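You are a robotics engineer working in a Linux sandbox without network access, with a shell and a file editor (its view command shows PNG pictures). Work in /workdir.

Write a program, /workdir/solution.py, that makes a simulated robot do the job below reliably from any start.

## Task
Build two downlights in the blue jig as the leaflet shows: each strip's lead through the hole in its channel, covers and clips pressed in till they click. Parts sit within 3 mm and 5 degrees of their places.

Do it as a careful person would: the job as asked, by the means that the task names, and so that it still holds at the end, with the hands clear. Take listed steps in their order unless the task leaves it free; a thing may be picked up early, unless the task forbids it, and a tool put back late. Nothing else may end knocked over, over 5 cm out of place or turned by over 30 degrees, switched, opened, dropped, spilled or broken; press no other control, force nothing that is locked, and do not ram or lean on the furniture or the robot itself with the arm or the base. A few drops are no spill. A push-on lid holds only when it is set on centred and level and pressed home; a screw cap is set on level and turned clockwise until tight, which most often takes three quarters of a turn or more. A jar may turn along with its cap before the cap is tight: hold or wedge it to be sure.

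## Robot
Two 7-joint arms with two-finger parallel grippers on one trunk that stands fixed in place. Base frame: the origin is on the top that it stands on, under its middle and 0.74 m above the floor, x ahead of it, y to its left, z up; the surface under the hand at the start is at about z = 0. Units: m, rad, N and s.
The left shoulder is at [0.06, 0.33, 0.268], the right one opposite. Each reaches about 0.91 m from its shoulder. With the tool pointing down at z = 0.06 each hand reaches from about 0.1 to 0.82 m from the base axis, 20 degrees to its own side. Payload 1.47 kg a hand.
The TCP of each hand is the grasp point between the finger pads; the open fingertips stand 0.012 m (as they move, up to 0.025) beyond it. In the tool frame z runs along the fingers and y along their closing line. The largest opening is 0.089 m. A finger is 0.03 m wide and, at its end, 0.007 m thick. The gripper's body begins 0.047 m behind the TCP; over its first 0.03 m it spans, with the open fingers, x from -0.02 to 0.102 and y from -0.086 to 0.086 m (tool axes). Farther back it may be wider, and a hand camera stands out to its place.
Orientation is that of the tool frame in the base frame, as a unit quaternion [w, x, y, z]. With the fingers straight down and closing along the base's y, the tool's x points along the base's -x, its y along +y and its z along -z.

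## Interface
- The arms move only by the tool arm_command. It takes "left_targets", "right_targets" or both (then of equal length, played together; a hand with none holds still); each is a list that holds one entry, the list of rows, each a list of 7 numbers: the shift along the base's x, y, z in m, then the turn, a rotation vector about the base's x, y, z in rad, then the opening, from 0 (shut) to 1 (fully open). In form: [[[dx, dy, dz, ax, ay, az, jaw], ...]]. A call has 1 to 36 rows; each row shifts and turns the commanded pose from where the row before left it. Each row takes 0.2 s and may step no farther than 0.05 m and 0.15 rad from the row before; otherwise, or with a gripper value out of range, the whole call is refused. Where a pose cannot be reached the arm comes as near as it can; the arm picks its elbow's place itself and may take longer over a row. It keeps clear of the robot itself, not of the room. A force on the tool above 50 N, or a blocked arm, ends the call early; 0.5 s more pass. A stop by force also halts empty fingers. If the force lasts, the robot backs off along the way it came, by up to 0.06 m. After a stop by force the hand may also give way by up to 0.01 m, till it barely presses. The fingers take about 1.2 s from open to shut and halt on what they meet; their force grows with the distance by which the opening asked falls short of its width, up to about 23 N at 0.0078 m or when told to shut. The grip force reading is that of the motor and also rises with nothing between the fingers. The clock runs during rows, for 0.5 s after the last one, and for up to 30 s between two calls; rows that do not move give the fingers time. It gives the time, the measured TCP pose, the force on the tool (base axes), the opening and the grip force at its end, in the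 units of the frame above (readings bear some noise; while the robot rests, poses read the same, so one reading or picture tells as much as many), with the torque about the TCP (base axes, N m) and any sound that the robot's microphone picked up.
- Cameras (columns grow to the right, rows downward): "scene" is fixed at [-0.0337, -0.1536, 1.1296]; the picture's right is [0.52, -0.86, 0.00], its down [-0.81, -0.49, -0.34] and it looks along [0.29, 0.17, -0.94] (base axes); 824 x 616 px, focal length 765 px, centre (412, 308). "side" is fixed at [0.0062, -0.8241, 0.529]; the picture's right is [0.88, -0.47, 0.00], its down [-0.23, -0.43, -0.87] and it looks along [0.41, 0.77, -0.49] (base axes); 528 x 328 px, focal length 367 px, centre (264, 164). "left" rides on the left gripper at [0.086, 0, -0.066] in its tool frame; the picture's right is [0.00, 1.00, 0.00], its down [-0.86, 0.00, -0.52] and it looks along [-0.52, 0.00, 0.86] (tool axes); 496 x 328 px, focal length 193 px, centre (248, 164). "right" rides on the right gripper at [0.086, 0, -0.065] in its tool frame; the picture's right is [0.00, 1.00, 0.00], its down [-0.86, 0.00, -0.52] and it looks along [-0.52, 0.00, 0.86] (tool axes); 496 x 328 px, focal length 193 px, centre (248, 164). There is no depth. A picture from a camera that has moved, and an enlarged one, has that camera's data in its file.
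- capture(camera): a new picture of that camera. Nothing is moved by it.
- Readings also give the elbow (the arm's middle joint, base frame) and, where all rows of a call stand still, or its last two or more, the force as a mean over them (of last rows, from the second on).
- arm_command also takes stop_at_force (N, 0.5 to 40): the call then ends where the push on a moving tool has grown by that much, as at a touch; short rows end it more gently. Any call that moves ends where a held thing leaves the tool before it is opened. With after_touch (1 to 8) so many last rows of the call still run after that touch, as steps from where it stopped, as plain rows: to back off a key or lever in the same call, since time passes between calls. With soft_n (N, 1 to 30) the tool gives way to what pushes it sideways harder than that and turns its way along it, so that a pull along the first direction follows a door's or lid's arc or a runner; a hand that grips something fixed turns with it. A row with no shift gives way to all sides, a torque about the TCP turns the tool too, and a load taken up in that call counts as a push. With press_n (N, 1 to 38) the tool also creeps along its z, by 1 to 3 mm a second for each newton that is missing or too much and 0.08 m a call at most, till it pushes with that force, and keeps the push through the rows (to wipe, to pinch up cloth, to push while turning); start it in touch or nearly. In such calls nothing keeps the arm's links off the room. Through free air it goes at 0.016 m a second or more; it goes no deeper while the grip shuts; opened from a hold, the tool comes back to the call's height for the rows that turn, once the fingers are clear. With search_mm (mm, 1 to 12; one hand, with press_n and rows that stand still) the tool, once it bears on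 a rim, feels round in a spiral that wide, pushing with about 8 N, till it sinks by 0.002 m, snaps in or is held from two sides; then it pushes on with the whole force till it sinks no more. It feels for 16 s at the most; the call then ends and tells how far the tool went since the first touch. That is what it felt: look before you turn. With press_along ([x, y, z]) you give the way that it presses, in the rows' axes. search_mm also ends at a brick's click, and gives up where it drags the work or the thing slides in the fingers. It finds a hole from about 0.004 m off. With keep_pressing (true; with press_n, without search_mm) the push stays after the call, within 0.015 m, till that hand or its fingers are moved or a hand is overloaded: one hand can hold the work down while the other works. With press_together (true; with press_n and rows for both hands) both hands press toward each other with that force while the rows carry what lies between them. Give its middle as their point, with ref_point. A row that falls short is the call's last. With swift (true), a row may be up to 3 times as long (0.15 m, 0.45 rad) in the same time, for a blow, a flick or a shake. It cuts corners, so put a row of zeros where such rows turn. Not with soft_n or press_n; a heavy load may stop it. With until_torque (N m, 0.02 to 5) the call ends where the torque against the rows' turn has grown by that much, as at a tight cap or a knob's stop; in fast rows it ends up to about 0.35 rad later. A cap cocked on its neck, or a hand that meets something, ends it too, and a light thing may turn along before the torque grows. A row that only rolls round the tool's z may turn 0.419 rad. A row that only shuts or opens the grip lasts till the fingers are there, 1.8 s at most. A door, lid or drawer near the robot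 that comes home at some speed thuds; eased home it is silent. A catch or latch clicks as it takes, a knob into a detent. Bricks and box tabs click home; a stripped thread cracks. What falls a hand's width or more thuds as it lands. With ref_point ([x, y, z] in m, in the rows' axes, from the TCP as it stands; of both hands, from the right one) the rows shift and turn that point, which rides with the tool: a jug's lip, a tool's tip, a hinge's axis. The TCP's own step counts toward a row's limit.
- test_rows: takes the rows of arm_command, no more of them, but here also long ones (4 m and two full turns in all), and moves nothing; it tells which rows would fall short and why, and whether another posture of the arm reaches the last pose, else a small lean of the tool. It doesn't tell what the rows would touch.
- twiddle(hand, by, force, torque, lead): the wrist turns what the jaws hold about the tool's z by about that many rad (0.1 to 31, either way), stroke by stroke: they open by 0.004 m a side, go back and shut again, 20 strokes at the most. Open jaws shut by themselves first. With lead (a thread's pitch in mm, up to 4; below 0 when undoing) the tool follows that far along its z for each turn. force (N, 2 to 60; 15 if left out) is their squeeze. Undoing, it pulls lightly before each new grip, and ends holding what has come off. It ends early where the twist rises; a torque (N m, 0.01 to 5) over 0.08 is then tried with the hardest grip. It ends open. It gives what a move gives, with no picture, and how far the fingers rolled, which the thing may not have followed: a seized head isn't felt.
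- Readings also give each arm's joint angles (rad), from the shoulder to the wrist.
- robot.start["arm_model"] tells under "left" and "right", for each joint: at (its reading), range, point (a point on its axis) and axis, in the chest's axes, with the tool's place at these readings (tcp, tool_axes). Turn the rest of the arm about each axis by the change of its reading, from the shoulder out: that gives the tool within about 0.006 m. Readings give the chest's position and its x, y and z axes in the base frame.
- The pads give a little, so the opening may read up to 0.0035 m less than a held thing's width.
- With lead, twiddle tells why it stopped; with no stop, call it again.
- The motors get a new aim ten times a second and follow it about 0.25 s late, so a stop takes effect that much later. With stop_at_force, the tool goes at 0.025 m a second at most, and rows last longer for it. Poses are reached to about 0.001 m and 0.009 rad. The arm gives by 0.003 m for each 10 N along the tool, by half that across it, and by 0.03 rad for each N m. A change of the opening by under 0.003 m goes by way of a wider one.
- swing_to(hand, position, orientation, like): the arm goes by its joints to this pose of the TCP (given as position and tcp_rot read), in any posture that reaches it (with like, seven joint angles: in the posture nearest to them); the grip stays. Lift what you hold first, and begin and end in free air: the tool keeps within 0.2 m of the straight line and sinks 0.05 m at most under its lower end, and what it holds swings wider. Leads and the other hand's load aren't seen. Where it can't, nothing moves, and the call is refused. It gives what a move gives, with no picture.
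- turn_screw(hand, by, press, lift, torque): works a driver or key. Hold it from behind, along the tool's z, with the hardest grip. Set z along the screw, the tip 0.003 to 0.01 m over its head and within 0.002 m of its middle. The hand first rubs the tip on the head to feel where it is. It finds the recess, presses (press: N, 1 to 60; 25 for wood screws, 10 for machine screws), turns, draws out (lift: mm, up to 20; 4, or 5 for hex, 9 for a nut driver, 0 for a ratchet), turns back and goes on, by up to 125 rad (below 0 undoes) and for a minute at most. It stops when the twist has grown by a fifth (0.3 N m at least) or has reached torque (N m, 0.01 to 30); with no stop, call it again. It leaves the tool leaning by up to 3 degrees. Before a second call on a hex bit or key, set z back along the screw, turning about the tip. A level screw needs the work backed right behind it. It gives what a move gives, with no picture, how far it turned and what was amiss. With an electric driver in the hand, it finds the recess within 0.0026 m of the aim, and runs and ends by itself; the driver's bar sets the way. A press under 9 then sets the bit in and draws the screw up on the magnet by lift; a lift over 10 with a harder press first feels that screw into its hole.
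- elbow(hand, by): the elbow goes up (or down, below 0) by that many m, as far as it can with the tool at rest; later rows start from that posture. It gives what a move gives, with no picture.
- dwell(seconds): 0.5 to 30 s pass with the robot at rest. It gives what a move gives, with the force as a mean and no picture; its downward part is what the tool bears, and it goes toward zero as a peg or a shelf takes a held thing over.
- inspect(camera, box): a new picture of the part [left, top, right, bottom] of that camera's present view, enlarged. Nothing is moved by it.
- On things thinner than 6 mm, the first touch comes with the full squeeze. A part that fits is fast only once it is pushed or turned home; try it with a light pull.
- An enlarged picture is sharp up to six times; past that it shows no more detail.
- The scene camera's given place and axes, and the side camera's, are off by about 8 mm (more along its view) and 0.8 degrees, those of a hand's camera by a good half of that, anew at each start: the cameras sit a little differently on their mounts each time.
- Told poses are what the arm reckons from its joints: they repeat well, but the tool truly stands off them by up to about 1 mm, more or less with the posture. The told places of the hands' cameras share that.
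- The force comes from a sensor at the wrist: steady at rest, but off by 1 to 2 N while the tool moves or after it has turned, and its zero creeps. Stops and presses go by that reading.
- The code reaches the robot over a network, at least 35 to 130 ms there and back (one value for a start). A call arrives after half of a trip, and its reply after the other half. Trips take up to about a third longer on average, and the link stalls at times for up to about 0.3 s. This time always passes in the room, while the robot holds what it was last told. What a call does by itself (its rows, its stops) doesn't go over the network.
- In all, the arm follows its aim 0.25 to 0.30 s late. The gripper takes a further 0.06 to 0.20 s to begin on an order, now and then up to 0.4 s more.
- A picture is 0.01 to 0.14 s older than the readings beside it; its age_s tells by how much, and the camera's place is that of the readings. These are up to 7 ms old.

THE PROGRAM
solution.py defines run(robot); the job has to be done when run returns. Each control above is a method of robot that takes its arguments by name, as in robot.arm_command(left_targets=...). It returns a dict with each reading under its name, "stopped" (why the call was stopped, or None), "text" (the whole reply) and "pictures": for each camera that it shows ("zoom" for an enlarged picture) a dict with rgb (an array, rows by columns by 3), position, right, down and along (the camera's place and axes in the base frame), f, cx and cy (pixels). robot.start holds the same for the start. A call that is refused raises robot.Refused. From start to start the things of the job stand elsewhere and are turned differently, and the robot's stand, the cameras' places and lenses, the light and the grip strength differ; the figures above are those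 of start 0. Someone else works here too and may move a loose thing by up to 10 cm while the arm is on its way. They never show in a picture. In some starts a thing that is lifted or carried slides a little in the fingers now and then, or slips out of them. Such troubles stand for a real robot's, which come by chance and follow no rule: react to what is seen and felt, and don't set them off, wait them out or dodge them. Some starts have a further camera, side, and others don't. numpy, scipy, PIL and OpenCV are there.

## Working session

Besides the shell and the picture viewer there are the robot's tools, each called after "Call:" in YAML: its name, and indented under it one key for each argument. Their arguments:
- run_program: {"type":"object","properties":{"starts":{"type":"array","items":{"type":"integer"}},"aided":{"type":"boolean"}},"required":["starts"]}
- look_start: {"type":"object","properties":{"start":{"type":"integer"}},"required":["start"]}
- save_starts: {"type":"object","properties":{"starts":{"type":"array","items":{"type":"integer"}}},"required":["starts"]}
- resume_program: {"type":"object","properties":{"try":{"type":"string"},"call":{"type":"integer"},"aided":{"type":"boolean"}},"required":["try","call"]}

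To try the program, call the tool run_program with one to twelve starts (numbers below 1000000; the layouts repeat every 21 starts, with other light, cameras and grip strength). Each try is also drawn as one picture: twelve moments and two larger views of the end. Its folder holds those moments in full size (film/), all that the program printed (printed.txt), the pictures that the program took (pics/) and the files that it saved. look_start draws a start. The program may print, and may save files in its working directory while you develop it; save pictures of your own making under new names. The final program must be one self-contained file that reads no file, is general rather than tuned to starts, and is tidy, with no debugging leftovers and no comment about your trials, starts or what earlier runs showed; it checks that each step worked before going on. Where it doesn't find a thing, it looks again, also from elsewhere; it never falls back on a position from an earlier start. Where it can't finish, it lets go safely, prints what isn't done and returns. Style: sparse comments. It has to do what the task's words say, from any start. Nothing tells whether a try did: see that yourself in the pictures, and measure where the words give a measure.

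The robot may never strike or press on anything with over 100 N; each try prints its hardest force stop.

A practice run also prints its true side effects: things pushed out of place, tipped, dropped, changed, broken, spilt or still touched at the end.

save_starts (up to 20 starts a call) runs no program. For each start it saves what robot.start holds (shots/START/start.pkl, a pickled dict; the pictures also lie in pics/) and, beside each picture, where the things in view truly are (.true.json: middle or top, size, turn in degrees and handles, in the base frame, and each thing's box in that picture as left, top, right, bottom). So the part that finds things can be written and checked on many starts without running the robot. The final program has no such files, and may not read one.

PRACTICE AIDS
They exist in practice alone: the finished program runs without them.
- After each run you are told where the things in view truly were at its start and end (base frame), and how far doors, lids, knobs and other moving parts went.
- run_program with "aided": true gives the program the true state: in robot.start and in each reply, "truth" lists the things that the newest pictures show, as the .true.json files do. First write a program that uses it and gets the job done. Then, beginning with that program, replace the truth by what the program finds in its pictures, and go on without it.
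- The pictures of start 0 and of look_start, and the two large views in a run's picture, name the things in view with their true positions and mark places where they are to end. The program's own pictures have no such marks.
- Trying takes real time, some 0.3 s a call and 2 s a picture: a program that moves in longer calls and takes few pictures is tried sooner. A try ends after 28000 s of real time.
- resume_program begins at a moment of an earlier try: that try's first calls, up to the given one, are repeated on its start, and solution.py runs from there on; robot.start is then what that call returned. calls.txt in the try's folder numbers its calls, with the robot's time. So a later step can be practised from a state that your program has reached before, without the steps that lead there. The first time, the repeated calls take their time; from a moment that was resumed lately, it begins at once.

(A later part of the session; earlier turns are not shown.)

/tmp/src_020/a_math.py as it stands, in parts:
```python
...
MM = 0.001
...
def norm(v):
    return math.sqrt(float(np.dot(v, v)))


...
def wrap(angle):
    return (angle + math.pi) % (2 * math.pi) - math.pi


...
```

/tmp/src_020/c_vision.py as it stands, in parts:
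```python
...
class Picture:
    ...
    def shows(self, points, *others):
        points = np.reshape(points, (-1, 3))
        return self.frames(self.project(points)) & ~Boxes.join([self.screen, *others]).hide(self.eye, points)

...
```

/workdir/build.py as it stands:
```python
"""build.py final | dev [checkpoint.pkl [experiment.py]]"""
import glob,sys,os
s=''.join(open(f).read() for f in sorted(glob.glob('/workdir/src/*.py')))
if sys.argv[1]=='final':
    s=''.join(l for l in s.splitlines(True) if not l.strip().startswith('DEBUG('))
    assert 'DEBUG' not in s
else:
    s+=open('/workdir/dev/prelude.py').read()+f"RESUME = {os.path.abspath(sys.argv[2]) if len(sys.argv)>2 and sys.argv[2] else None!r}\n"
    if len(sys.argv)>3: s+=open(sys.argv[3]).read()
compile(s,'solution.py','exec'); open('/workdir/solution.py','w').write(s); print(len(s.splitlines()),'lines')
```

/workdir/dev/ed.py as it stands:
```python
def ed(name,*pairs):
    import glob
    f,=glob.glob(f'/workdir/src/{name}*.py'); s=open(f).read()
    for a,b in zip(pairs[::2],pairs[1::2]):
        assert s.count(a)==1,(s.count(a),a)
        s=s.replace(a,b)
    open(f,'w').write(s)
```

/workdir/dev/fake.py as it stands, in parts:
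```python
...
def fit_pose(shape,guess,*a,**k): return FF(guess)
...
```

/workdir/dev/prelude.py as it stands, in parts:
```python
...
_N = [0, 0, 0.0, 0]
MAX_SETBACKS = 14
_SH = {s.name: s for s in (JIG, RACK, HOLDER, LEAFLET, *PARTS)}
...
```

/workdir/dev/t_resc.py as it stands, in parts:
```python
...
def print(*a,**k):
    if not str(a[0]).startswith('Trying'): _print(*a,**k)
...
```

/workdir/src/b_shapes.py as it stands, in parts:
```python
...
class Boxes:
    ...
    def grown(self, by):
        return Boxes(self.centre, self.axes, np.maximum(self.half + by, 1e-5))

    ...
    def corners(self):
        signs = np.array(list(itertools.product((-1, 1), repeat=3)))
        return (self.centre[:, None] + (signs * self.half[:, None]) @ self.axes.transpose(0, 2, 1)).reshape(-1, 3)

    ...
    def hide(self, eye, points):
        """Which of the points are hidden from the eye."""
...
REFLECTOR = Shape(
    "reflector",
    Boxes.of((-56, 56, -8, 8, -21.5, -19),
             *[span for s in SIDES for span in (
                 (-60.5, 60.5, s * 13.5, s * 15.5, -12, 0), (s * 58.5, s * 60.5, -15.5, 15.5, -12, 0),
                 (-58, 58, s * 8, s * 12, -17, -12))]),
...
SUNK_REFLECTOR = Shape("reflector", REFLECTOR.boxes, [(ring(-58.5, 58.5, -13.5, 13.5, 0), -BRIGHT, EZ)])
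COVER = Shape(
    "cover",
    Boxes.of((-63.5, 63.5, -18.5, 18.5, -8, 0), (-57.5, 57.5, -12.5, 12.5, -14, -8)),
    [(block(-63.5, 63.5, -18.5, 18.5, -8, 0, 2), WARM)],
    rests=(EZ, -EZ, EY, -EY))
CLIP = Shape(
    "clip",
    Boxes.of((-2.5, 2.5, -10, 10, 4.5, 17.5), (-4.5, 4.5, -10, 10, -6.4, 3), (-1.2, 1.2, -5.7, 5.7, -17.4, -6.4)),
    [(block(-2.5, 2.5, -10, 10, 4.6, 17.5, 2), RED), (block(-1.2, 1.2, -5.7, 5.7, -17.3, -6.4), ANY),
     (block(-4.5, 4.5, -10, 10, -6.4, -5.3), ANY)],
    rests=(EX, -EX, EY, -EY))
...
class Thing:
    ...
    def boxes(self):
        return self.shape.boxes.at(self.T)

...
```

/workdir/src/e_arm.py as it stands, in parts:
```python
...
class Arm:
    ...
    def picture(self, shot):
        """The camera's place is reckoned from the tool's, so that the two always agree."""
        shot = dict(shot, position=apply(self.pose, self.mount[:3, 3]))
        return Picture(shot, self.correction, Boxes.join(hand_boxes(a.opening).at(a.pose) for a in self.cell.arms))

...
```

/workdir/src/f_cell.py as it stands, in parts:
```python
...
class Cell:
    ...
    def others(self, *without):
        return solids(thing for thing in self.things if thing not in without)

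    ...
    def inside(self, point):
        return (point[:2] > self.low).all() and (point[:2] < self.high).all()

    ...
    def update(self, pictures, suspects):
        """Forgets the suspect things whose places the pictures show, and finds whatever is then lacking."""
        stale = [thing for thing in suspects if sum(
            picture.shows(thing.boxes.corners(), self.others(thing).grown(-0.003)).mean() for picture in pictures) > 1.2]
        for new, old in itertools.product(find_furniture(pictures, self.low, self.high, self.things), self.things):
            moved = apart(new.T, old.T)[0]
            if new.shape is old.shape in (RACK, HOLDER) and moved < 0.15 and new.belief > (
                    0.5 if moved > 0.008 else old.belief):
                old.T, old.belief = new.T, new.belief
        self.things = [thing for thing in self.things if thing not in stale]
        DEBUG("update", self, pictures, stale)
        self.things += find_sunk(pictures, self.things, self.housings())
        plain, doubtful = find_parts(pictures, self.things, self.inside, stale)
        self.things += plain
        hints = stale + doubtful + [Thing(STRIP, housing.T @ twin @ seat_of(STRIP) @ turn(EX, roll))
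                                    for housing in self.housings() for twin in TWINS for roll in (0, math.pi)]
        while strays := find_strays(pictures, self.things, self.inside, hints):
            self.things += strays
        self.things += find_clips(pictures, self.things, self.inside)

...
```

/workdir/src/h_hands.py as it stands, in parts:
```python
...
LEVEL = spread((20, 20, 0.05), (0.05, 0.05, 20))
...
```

```bash
cd /workdir && sed -n 1,60p src/d_find.py; echo ......; sed -n 125,430p src/d_find.py
```

```text
# ---------------------------------------------------------------- finding things

def spot_jig(picture):
    """The jig's rough pose from the pattern of its yellow guides, and how well that pattern matched."""
    plan = Plan((0, -0.5), (0.7, 0.6), 0.002)
    r, g, b = cv2.split(cv2.blur(plan.view(picture, 0.037), (3, 3)).astype(np.float32))
    yellow = np.clip((np.minimum(r, g) - b) / (g + 20) * 4 - 1, 0, 1)
    blue = cv2.blur(((b > 1.05 * g) & (b > 1.3 * r)).astype(np.float32), (60, 90)) > 0.3
    guides = np.array([corners.mean(0) for corners, _, _ in JIG.outlines])
    padded, best = np.pad(cv2.GaussianBlur(yellow, (0, 0), 1.5), 70), (None, 0.0)
    for yaw in np.arange(-45, 46) * DEG:
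        spots = np.round(apply(turn(EZ, yaw), guides)[:, :2] / plan.cell).astype(int) + 70
        match = sum(padded[v:v + plan.size[1], u:u + plan.size[0]] for u, v in spots) * blue / len(spots)
        _, score, _, cell = cv2.minMaxLoc(match)
        if score > best[1]:
            best = flat(*plan.place(cell), 0, yaw), score
    return best


def solve_mount(pictures, fits):
    """A camera's true place on its mount, and the jig's pose, from the jig as seen from several sides."""
    seen = [inv(picture.T) @ fit.T for picture, fit in zip(pictures, fits)]
    weights = [np.linalg.cholesky(fit.firmness / fit.count).T for fit in fits]

    def unpack(x):
        return pose(x[:3], rot(x[3:6])), flat(*x[6:8], 0, x[8])

    def misses(x):
        mount, jig = unpack(x)
        errors = [inv(picture.told @ mount @ view) @ jig for picture, view in zip(pictures, seen)]
        return np.ravel([w @ [*e[:3, 3], *rotvec(e[:3, :3])] for w, e in zip(weights, errors)]
                        + [0.1 * x[:6] / spread(6, 0.5)])

    x = np.array([0, 0, 0, 0, 0, 0, *fits[0].T[:2, 3], yaw_of(fits[0].T)])
    for _ in range(4):
        J = np.column_stack([(misses(x + d) - misses(x)) / 1e-5 for d in np.eye(9) * 1e-5])
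        x -= np.linalg.lstsq(J, misses(x), rcond=None)[0]
    return unpack(x)


def channels(rgb):
    return cv2.split(cv2.blur(rgb, (3, 3)).astype(np.float32))


def is_mat(r, g, b):
    return (g > 1.15 * r + 1) & (g > 1.06 * b + 1)


def is_red(r, g, b):
    return (r > 1.75 * g + 5) & (r > 1.7 * b + 5)


def mat_corners(picture):
    """The least and greatest x and y at which a picture shows the bench's mat."""
    plan = Plan((-0.3, -1), (1.1, 1.1), 0.004)
    mat = tidy_mask(plan.view(picture, 0, is_mat(*channels(picture.rgb)).astype(np.uint8)), drop=7)
    cells = [blob[:, 0] for blob in blobs(mat) if cv2.contourArea(blob) > 300]
    return [plan.place(end(np.vstack(cells), 0)) for end in (np.min, np.max)] if cells else []
......
def resting(shape, T, others):
    """The nearest pose in which a part rests flat on the bench or on a plate, or None if there is none near."""
    up = max((T[:3, :3] @ up for up in shape.rests), key=lambda up: up[2])
    T = pose(T[:3, 3], aligning(up, EZ) @ T[:3, :3])
    plates = others.near(T[:3, 3] * [1, 1, 0], MM)
    tops = [top for top in (plates.centre + plates.reach())[:, 2] if top < 0.02]
    drop = shape.boxes.at(T).lowest() - max(tops, default=0)
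    return raised(T, -drop) if up[2] > math.cos(25 * DEG) and abs(drop) < 0.008 else None


def settle(shape, guess, pictures, others, reach=0.005, slack=0.0):
    """Fits a part, and holds it to a resting pose unless a free one fits clearly better."""
    def fit(T, doubt, within):
        return fit_pose(shape, T, pictures, doubt, within, others, slack, wobble=WOBBLE)

    free = fit(guess, LOOSE, reach)
    if free.support < 0.3:
        return free
    free = fit(free.T, LOOSE, 0.002)
    body = shape.boxes.at(free.T)
    rest = resting(shape, guess if body.lowest() < -0.006 else free.T, others)
    if rest is None:
        return free
    level = fit(rest, STANDING, min(reach, 0.004))
    propped = body.gap(others) < 3 * MM and body.lowest() > shape.boxes.at(rest).lowest() - 1.5 * MM
    return level if level.support > free.support - (0.05 if propped else 0.2) else free


# What a bar may be: shape, length and range of width in mm, range of height in mm, poses relative to the bar.
BARS = (
    (HOUSING, 122, (22, 35), (38, 75), [pose((0, s * 0.026, -0.048)) for s in SIDES]),
    (HOUSING, 141, (98, 112), (38, 75), [pose(EZ * -0.048)]),
    (REFLECTOR, 119, (22, 36), (5, 70), [pose()]),
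    (COVER, 127, (33, 46), (0, 70), [pose()]),
    (STRIP, 112, (11, 19), (15, 85), [pose()]),
    (STRIP, 112, (0, 19), (-5, 70), [turn(EX, s * a * DEG) for s in SIDES for a in (50, 80)]))


def lacks(things, shape):
    return sum(thing.shape is shape for thing in things) < PARTS[shape]


def footing(thing, others):
    """How far a thing stands off the bench and the other solids; negative where it would reach into them."""
    return min(thing.boxes.lowest(), thing.boxes.gap(others))


def find_parts(pictures, known, inside, hints=()):
    """The long parts that the pictures show plainly, other than the known things, and some doubtful ones."""
    bars = [(norm(bar[0] - picture.eye[:2]), picture, *bar) for picture in pictures for bar in bright_bars(picture)]
    bars.sort(key=lambda bar: bar[0])
    things, doubtful = list(known), []

    def examine(shape, guesses):
        views, others = best_views(shape, guesses[0], pictures), solids(things)
        fits = [settle(shape, guess, views, others, slack=0.3 * MM) for guess in guesses]
        fit = max(fits, key=lambda fit: fit.belief - 0.2 * (tilt_of(fit.T) > 90 * DEG))
        DEBUG(shape.name, guesses[0][:3, 3], fit, shape.boxes.at(fit.T).gap(others))
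        new = Thing(shape, fit.T, fit.belief)
        raised_cover = shape is COVER and abs(new.boxes.lowest()) + 0.06 * tilt_of(new.T) > 0.003
        if (fit.belief > 0.82 and footing(new, others) > -0.005 and not raised_cover
                and not any(thing.holds(new.position) for thing in things)):
            things.append(new)
        elif fit.belief > 0.5:
            doubtful.append(new)

    for hint in hints:
        if hint.shape is not CLIP and lacks(things, hint.shape):
            examine(hint.shape, [hint.T])
    for shape, size, widths, heights, ways in BARS:
        tried = []
        for _, picture, middle, length, width, angle in bars:
            scale = size * MM / length
            place = picture.eye + scale * ([*middle, 0] - picture.eye)
            repeats = [seen_in for seen_in, spot in tried if norm(spot - place) < 0.015]
            if not (widths[0] <= width * scale / MM < widths[1] and heights[0] < place[2] / MM < heights[1]
                    and lacks(things, shape) and inside(place) and picture not in repeats and len(repeats) < 3
                    and not any(thing.holds(place) for thing in things)):
                continue
            tried.append((picture, place))
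            examine(shape, [flat(*place, angle) @ way for way in ways])
    return things[len(known):], doubtful


def find_sunk(pictures, known, housings):
    """Reflectors that sit in the housings' channels, level or cocked, where only their inner rims stand out."""
    things = list(known)
    for T in (housing.T @ twin @ seat_of(REFLECTOR) for housing in housings for twin in TWINS):
        views = [picture for picture in pictures if unit(picture.eye - T[:3, 3])[2] > 0.85]
        filled = any(thing.shape is REFLECTOR and thing.holds(T[:3, 3]) for thing in things)
        if len(views) < 2 or filled or not lacks(things, REFLECTOR):
            continue
        others = solids(things).grown(-0.5 * MM)
        level = fit_pose(SUNK_REFLECTOR, T, views, spread(0.3, 0.2), 0.002, others, 0.3 * MM, wobble=WOBBLE)
        cocked = [settle(SUNK_REFLECTOR, raised(T, 0.006) @ turn(EX, s * 22 * DEG), views, others, 0.003, 0.3 * MM)
                  for s in SIDES]
        fits = [level] + [fit for fit in cocked if tilt_of(fit.T) > 12 * DEG]
        things += [Thing(REFLECTOR, fit.T, fit.belief, SUNK_REFLECTOR) for fit in fits if fit.belief > 0.88][:1]
    return things[len(known):]


def straight_edges(views, inside, known):
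    """New straight edges in space, as pairs of ends, from the heights at which several pictures agree on them."""
    heights = np.array(list(itertools.product(np.arange(0, 0.12, 0.002), repeat=2)))[..., None]
    along, edges = np.arange(-0.1, 0.1, 0.004), []
    for view in views:
        picture = view.picture
        for a, b in picture.ground(view.segments):
            length = norm(b - a)
            if not 0.02 < length < 0.22:
                continue
            line = (a + b) / 2 + np.outer(along, (b - a) / length)
            plain = (view.along(line[None])[0] > 0.4) & picture.shows(line) & (np.abs(along) < 0.18 - length / 2)
            plain &= np.convolve(plain, np.ones(5), "same") > 2
            if plain[np.abs(along) < length / 2].mean() < 0.6 or plain.sum() < 6:
                continue
            ends = line[plain][[0, -1]]
            share = np.interp(along[plain][::plain.sum() // 8 + 1], along[plain][[0, -1]], (0, 1))[:, None]
            a, b = (ends + (picture.eye - ends) * heights / picture.eye[2]).transpose(1, 0, 2)
            score = sum(other.along(a[:, None] + share * (b - a)[:, None]).mean(1) ** 2 for other in views
                        if other is not view and other.picture.shows(ends).any()) - 2 * np.abs(b - a)[:, 2]
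            best = score.argmax()
            score, a, b = score[best], a[best], b[best]
            if score > 0.25 and inside(a) and norm(b - a) < 0.16 and known.hide(picture.eye, a + share * (b - a)).mean() < 0.5:
                edges.append((min(score, 1.2) * plain.sum(), a, b))
    distinct = []
    for _, a, b in sorted(edges, key=lambda edge: -edge[0]):
        if not any(norm(a + b - c - d) < 0.1 and max(norm(cross(end - c, unit(d - c))) for end in (a, b)) < 0.004
                   for c, d in distinct):
            distinct.append((a, b))
    return distinct


def evidence(shape, T, views, others=Boxes.of(), shifts=np.zeros((1, 3))):
    """For each shift of a pose, how well the part's outlines lie on new edges; few outlines count for less."""
    hits, total = np.zeros(len(shifts)), 8
    for view in views:
        points, normals, _, votes = outline_points(shape, T, view.picture, Boxes.join([view.picture.screen, others]))
        if len(points):
            hits += view.at(view.picture.project(points + shifts[:, None]), normals) @ votes
            total += votes.sum() + 3
    return hits / total


def poses_along(shape, a, b, views):
    """The likeliest few poses in which one of a part's long edges lies on a given one."""
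    corners = np.vstack([corners for corners, _, _ in shape.outlines[:shape.main]])
    ridges = {tuple(np.round(corner[1:] / 0.005)): corner[1:] for corner in corners if corner[0] > 0.055}
    spare = abs(corners[:, 0].max() - norm(b - a) / 2) + 0.005
    anchors = np.array([(x, *ridge) for x in np.arange(-spare, spare, 0.003) for ridge in ridges.values()])
    views, found = [view for view in views if view.picture.shows((a + b) / 2)[0]], []
    for roll in range(0, 360, 10):
        T = pose((a + b) / 2, aligning(EX, unit(b - a))) @ turn(EX, roll * DEG) @ pose(-anchors.mean(0))
        shifts = (anchors.mean(0) - anchors) @ T[:3, :3].T
        scores = evidence(shape, T, views, shifts=shifts) * (shape.boxes.at(T).lowest() + shifts[:, 2] > -0.006)
        found.append((scores.max(), pose(shifts[scores.argmax()]) @ T))
    return [T for score, T in sorted(found, key=lambda entry: -entry[0])[:4] if score > 0.15]


def pale_plug(T, pictures, others):
    """How far the pictures are from black where a strip's plug would show, from 0 to 1."""
    plug, screen = STRIP.boxes.at(T).centre[2:], Boxes.join([others, STRIP.boxes.only([0]).at(T)]).grown(1.5 * MM)
    levels = [sample(p.rgb, p.project(plug)[None]).max() for p in pictures if p.shows(plug, screen)[0]]
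    return np.interp(np.median(levels), (65, 115), (0, 1)) if levels else 0.2


NEARBY = [*(pose(EX * x * MM) for x in (-12, -6, 0, 6, 12)), *(turn(EX, s * 12 * DEG) for s in SIDES)]


def find_strays(pictures, known, inside, hints):
    """Lacking long parts, however they lie, from the edges that nothing known accounts for: the well attested
    ones that stand apart, or else the likeliest one."""
    lacking = [shape for shape in ANYHOW if lacks(known, shape)]
    if not lacking or not pictures:
        return []
    others, modelled = solids(known), solids(thing for thing in known if thing.shape.outlines)
    firm = solids(thing for thing in known if thing.shape is HOUSING or thing.shape not in PARTS)
    printed = solids(thing for thing in known if not thing.shape.outlines)
    views = [NewEdges(picture, others) for picture in pictures]
    edges = straight_edges(views, inside, Boxes.join([modelled.grown(-0.003), printed.grown(0.003)]))
    found, strays = [], []

    def examine(shape, look, guess):
        near = others.near(guess[:3, 3], 0.2).grown(-MM)
        fit = settle(look, guess, best_views(shape, guess, pictures, 4, near), near, slack=0.3 * MM)
        new = Thing(shape, fit.T, fit.belief, look)
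        if (fit.belief > 0.5 and sum(picture.shows(new.boxes.corners()).mean() for picture in pictures) > 1.7
                and not any(thing.shape is shape and thing.matches(new.T) for thing in known)):
            amiss = 20 * max(min(footing(new, others), 0.011) - 0.003, -0.003 - footing(new, firm), 0)
            amiss += 0.4 * pale_plug(new.T, pictures, modelled) if shape is STRIP else 0.1
            lean = math.acos(min(max(new.T[2, :3] @ up for up in shape.rests), 1))
            amiss += 0.15 * (lean > 4 * DEG and new.boxes.gap(others) > 0.005)
            found.append((new.belief / 2 + evidence(ANYHOW[shape], new.T, views, near)[0] - amiss, new))
            found.sort(key=lambda entry: -entry[0])

    for shape, (a, b) in itertools.product(lacking, edges[:30 + 4 * len(views)]):
        for T in poses_along(ANYHOW[shape], a, b, views):
            examine(shape, ANYHOW[shape], T)
    for hint in hints:
        for look in (hint.shape, ANYHOW[hint.shape]) if hint.shape in lacking else ():
            examine(hint.shape, look, hint.T)
    for (_, thing), change in itertools.product(found[:4], NEARBY):
        examine(thing.shape, ANYHOW[thing.shape], thing.T @ change)
    DEBUG("strays", found)
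    for score, new in found:
        if (score > (0.85 if strays else 0.66) and lacks(known + strays, new.shape)
                and new.boxes.gap(solids(strays)) > 0.01):
            new.belief = min(new.belief, score)
            strays.append(new)
    return strays


def red_patches(picture):
    """Red patches of a clip's size, as they fall on the bench: middle, and area in square millimetres."""
    _, _, stats, middles = cv2.connectedComponentsWithStats(tidy_mask(is_red(*channels(picture.rgb)), drop=3))
    for area, place in zip(stats[1:, 4], picture.ground(middles[1:])):
        size = area * (picture.local(place)[2] / picture.f / MM) ** 2
        if 30 < size < 900:
            yield place, size


def red_spots(pictures):
    """Places where the lines of sight to red patches meet, the best attested first."""
    lines = [(index, picture.eye, place - picture.eye, size)
             for index, picture in enumerate(pictures) for place, size in red_patches(picture)]
    spots = []
    while lines:
        view, eye, ray, size = (np.array(column) for column in zip(*lines))
        heights = np.arange(0, 81)[:, None, None] * MM
        points = eye + ray * (1 - heights / eye[:, 2:])
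        spacing = np.linalg.norm(points[:, :, None] - points[:, None], axis=3)
        votes = (np.exp(-(spacing / 0.004) ** 2) * (view[:, None] != view)) @ size * np.sqrt(size)
        level, line = np.unravel_index(votes.argmax(), votes.shape)
        if votes[level, line] < 100:
            break
        close = spacing[level, line] < 0.008
        spots.append(np.average(points[level, close], 0, size[close] ** 2))
        lines = [entry for entry, used in zip(lines, close) if not used]
    return spots


CLIP_TAB = np.array(list(itertools.product((-1.2, 1.2), (-8.5, 0, 8.5), (6, 11, 16)))) * MM
CLIP_STEEL = np.array([*itertools.product((-2.5, 2.5), (-8, 0, 8), (-5, 0)),
                       *itertools.product((0,), (-4.5, 0, 4.5), (-9, -12.5, -16))]) * MM
CLIP_TURNS = np.array([rot(EZ * yaw * DEG) @ rot(EY * pitch * DEG) @ rot(EZ * roll * DEG)
                       for pitch in range(0, 151, 15) for roll in range(0, 180, 15)
                       for yaw in np.arange(0, 360, 10 / max(math.sin(pitch * DEG), 0.01))])


def clip_likeness(poses, pictures, others):
    """For each pose of a clip, how well red and steel colours lie where its tab and blade would."""
    points = np.vstack([CLIP_TAB, CLIP_STEEL]) @ poses[:, :3, :3].transpose(0, 2, 1) + poses[:, None, :3, 3]
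    is_tab = np.arange(points.shape[1]) < len(CLIP_TAB)
    middle, total = points.mean((0, 1)), 0
    for picture in pictures:
        part = picture.around(points[::7].reshape(-1, 3), 8)
        r, g, b = cv2.split(part.rgb + 8)
        red = np.clip((r / g - 1.45) * 3, 0, 1)
        steel = np.clip(1.7 - 9 * np.maximum(np.abs(np.log(r / g) - 0.06), np.abs(np.log(b / g) + 0.03)), 0, 1)
        uv = part.project(points)
        screen = Boxes.join([picture.screen, others]).before(picture.eye, middle, 0.03)
        ground = part.ground(np.indices(red.shape)[::-1, ::4, ::4].reshape(2, -1).T, middle[2])
        hidden = screen.hide(picture.eye, ground).reshape(red[::4, ::4].shape).astype(np.float32)
        match = np.where(is_tab, sample(red + 0.2 * steel, uv), sample(steel + 0.3 * red, uv))
        total = total + (match + (0.5 - match) * sample(hidden, uv / 4)).mean(1)
    buried = (points[..., 2] < -0.002) | (others.near(middle, 0.03).grown(-MM).distances(points.reshape(-1, 3))
                                          == 0).any(0).reshape(points.shape[:2])
    return total / len(pictures) - buried.mean(1)


def fit_clip(spot, pictures, others):
    """The best fit of a clip whose red tab lies at a spot; its belief also counts the colours."""
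    views = best_views(CLIP, pose(spot), pictures, 5)
    if not views:
        return None
    poses = np.tile(pose(), (len(CLIP_TURNS), 1, 1))
    poses[:, :3, :3], poses[:, :3, 3] = CLIP_TURNS, spot - CLIP_TURNS @ CLIP_TAB.mean(0)
    guesses = []
    for T in poses[np.argsort(-clip_likeness(poses, views, others))[:80]]:
        if all(min(apart(T, G)[1], apart(T, G @ HALF_TURN)[1]) > 28 * DEG for G in guesses):
            guesses.append(T)
    fits = [settle(CLIP, T, views, others, 0.003, 0.5 * MM) for T in guesses[:4]]
    for fit in fits:
        fit.belief = (fit.support + 2 * clip_likeness(fit.T[None], views, others)[0]) / 3
    return max(fits, key=lambda fit: fit.belief)


def find_clips(pictures, known, inside):
    things = list(known)
    for spot in red_spots(pictures):
        if not lacks(things, CLIP):
            break
        taken = any(thing.shape is CLIP and thing.holds(spot, 0.002) for thing in things)
        if inside(spot) and not taken and solids(things).grown(-MM).distances(spot[None]).min() > 0:
            fit = fit_clip(spot, pictures, solids(things))
            DEBUG("clip", spot, fit, 0)
            if fit and fit.belief > 0.55:
                things.append(Thing(CLIP, fit.T, fit.belief))
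    return things[len(known):]
```

```bash
cd /workdir && python3 build.py final && awk 'length>120{print FILENAME": "FNR": "length": "$0}' solution.py; python3 -m pyflakes solution.py 2>&1 | head; python3 - <<'E'
import ast,re,collections
s=open('/workdir/solution.py').read(); t=ast.parse(s)
names=[n.name for n in ast.walk(t) if isinstance(n,(ast.FunctionDef,ast.ClassDef))]+[x.id for n in t.body if isinstance(n,ast.Assign) for tt in n.targets for x in ast.walk(tt) if isinstance(x,ast.Name)]
names+=[n.attr for n in ast.walk(t) if isinstance(n,ast.Attribute) and isinstance(n.ctx,ast.Store)]
print([n for n in set(names) if len(re.findall(r'\b'+n+r'\b',s))<2])
for f in ast.walk(t):
    if isinstance(f,ast.FunctionDef):
        loads={n.id for n in ast.walk(f) if isinstance(n,ast.Name) and isinstance(n.ctx,ast.Load)}
        un=[n.id for n in ast.walk(f) if isinstance(n,ast.Name) and isinstance(n.ctx,ast.Store) and n.id not in loads and n.id!='_']+[a.arg for a in f.args.args if a.arg not in loads and a.arg!='self']
        if un: print(f.name,un)
E
grep -n "wrap(" dev/*.py | head -3
```

```text
2362 lines
solution.py: 311: 123:     seats = {HOUSING: (0, 65, 30), STRIP: (0, 26, 25.6), REFLECTOR: (0, 26, 47.3), COVER: (0, 26, 56), CLIP: (82, 0, 26.4)}
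solution.py: 442: 121:         for swivel, roll in ((0, 0), (0, 1.3), (0, -1.3), (0.7, 0), (-0.7, 0), (1.4, 0), (-1.4, 0), (0, 2.7), (0, -2.7)):
solution.py: 982: 127:             if score > 0.25 and inside(a) and norm(b - a) < 0.16 and known.hide(picture.eye, a + share * (b - a)).mean() < 0.5:
solution.py: 1539: 121:             picture.shows(thing.boxes.corners(), self.others(thing).grown(-0.003)).mean() for picture in pictures) > 1.2]
solution.py: 1632: 121:                (EY, -EX, 20, [(x, 0, z, 0.05 * abs(z - 3) + 0.3 * (x + 3)) for x in (-3, -1) for z in range(-15, 25, 3)],
solution.py: 2085: 123:         fit = fit_pose(SUNK_REFLECTOR if shape is REFLECTOR else shape, thing.T, [picture], LEVEL, 0.003, others, 0.4 * MM)
python3.13: No module named pyflakes
['wrap']
fit_pose ['shift', 'shift']
dev/collect1.py:89:def wrap(angle):
dev/collect1.py:126:                q[::2] = wrap(q[::2])
dev/kin0.py:28:                q[::2] = wrap(q[::2])
```

```bash
cd /workdir && cat > /tmp/t3.py <<'E'
exec(open('/workdir/dev/ed.py').read())
ed('a_','''def wrap(angle):
    return (angle + math.pi) % (2 * math.pi) - math.pi


''','')
ed('b_',"REFLECTOR: (0, 26, 47.3), COVER: (0, 26, 56), CLIP: (82, 0, 26.4)}","REFLECTOR: (0, 26, 47.3), COVER: (0, 26, 56),\n             CLIP: (82, 0, 26.4)}",
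"(1.4, 0), (-1.4, 0), (0, 2.7), (0, -2.7)):","(1.4, 0), (-1.4, 0),\n                             (0, 2.7), (0, -2.7)):")
ed('d_',"if score > 0.25 and inside(a) and norm(b - a) < 0.16 and known.hide(picture.eye, a + share * (b - a)).mean() < 0.5:","if (score > 0.25 and inside(a) and norm(b - a) < 0.16\n                    and known.hide(picture.eye, a + share * (b - a)).mean() < 0.5):")
ed('f_',"""        stale = [thing for thing in suspects if sum(
            picture.shows(thing.boxes.corners(), self.others(thing).grown(-0.003)).mean() for picture in pictures) > 1.2]
""","""        def times_shown(thing):
            screen = self.others(thing).grown(-0.003)
            return sum(picture.shows(thing.boxes.corners(), screen).mean() for picture in pictures)

        stale = [thing for thing in suspects if times_shown(thing) > 1.2]
""")
ed('g_',"""0.3 * (x + 3)) for x in (-3, -1) for z in range(-15, 25, 3)],
                (0,), 1),""","""0.3 * (x + 3))
                              for x in (-3, -1) for z in range(-15, 25, 3)], (0,), 1),""")
ed('h_',"""        fit = fit_pose(SUNK_REFLECTOR if shape is REFLECTOR else shape, thing.T, [picture], LEVEL, 0.003, others, 0.4 * MM)
""","""        look = SUNK_REFLECTOR if shape is REFLECTOR else shape
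        fit = fit_pose(look, thing.T, [picture], LEVEL, 0.003, others, 0.4 * MM)
""")
E
python3 /tmp/t3.py; sed -i 's/^MAX_SETBACKS = 14/MAX_SETBACKS = 26/' dev/prelude.py; python3 build.py dev; cp -r src /tmp/src_022
python3 -c "print([(s,s%21) for s in (105,114,115,117,118,119,121,122,123,124,128,138)])"
```

```text
2491 lines
[(105, 0), (114, 9), (115, 10), (117, 12), (118, 13), (119, 14), (121, 16), (122, 17), (123, 18), (124, 19), (128, 2), (138, 12)]
```

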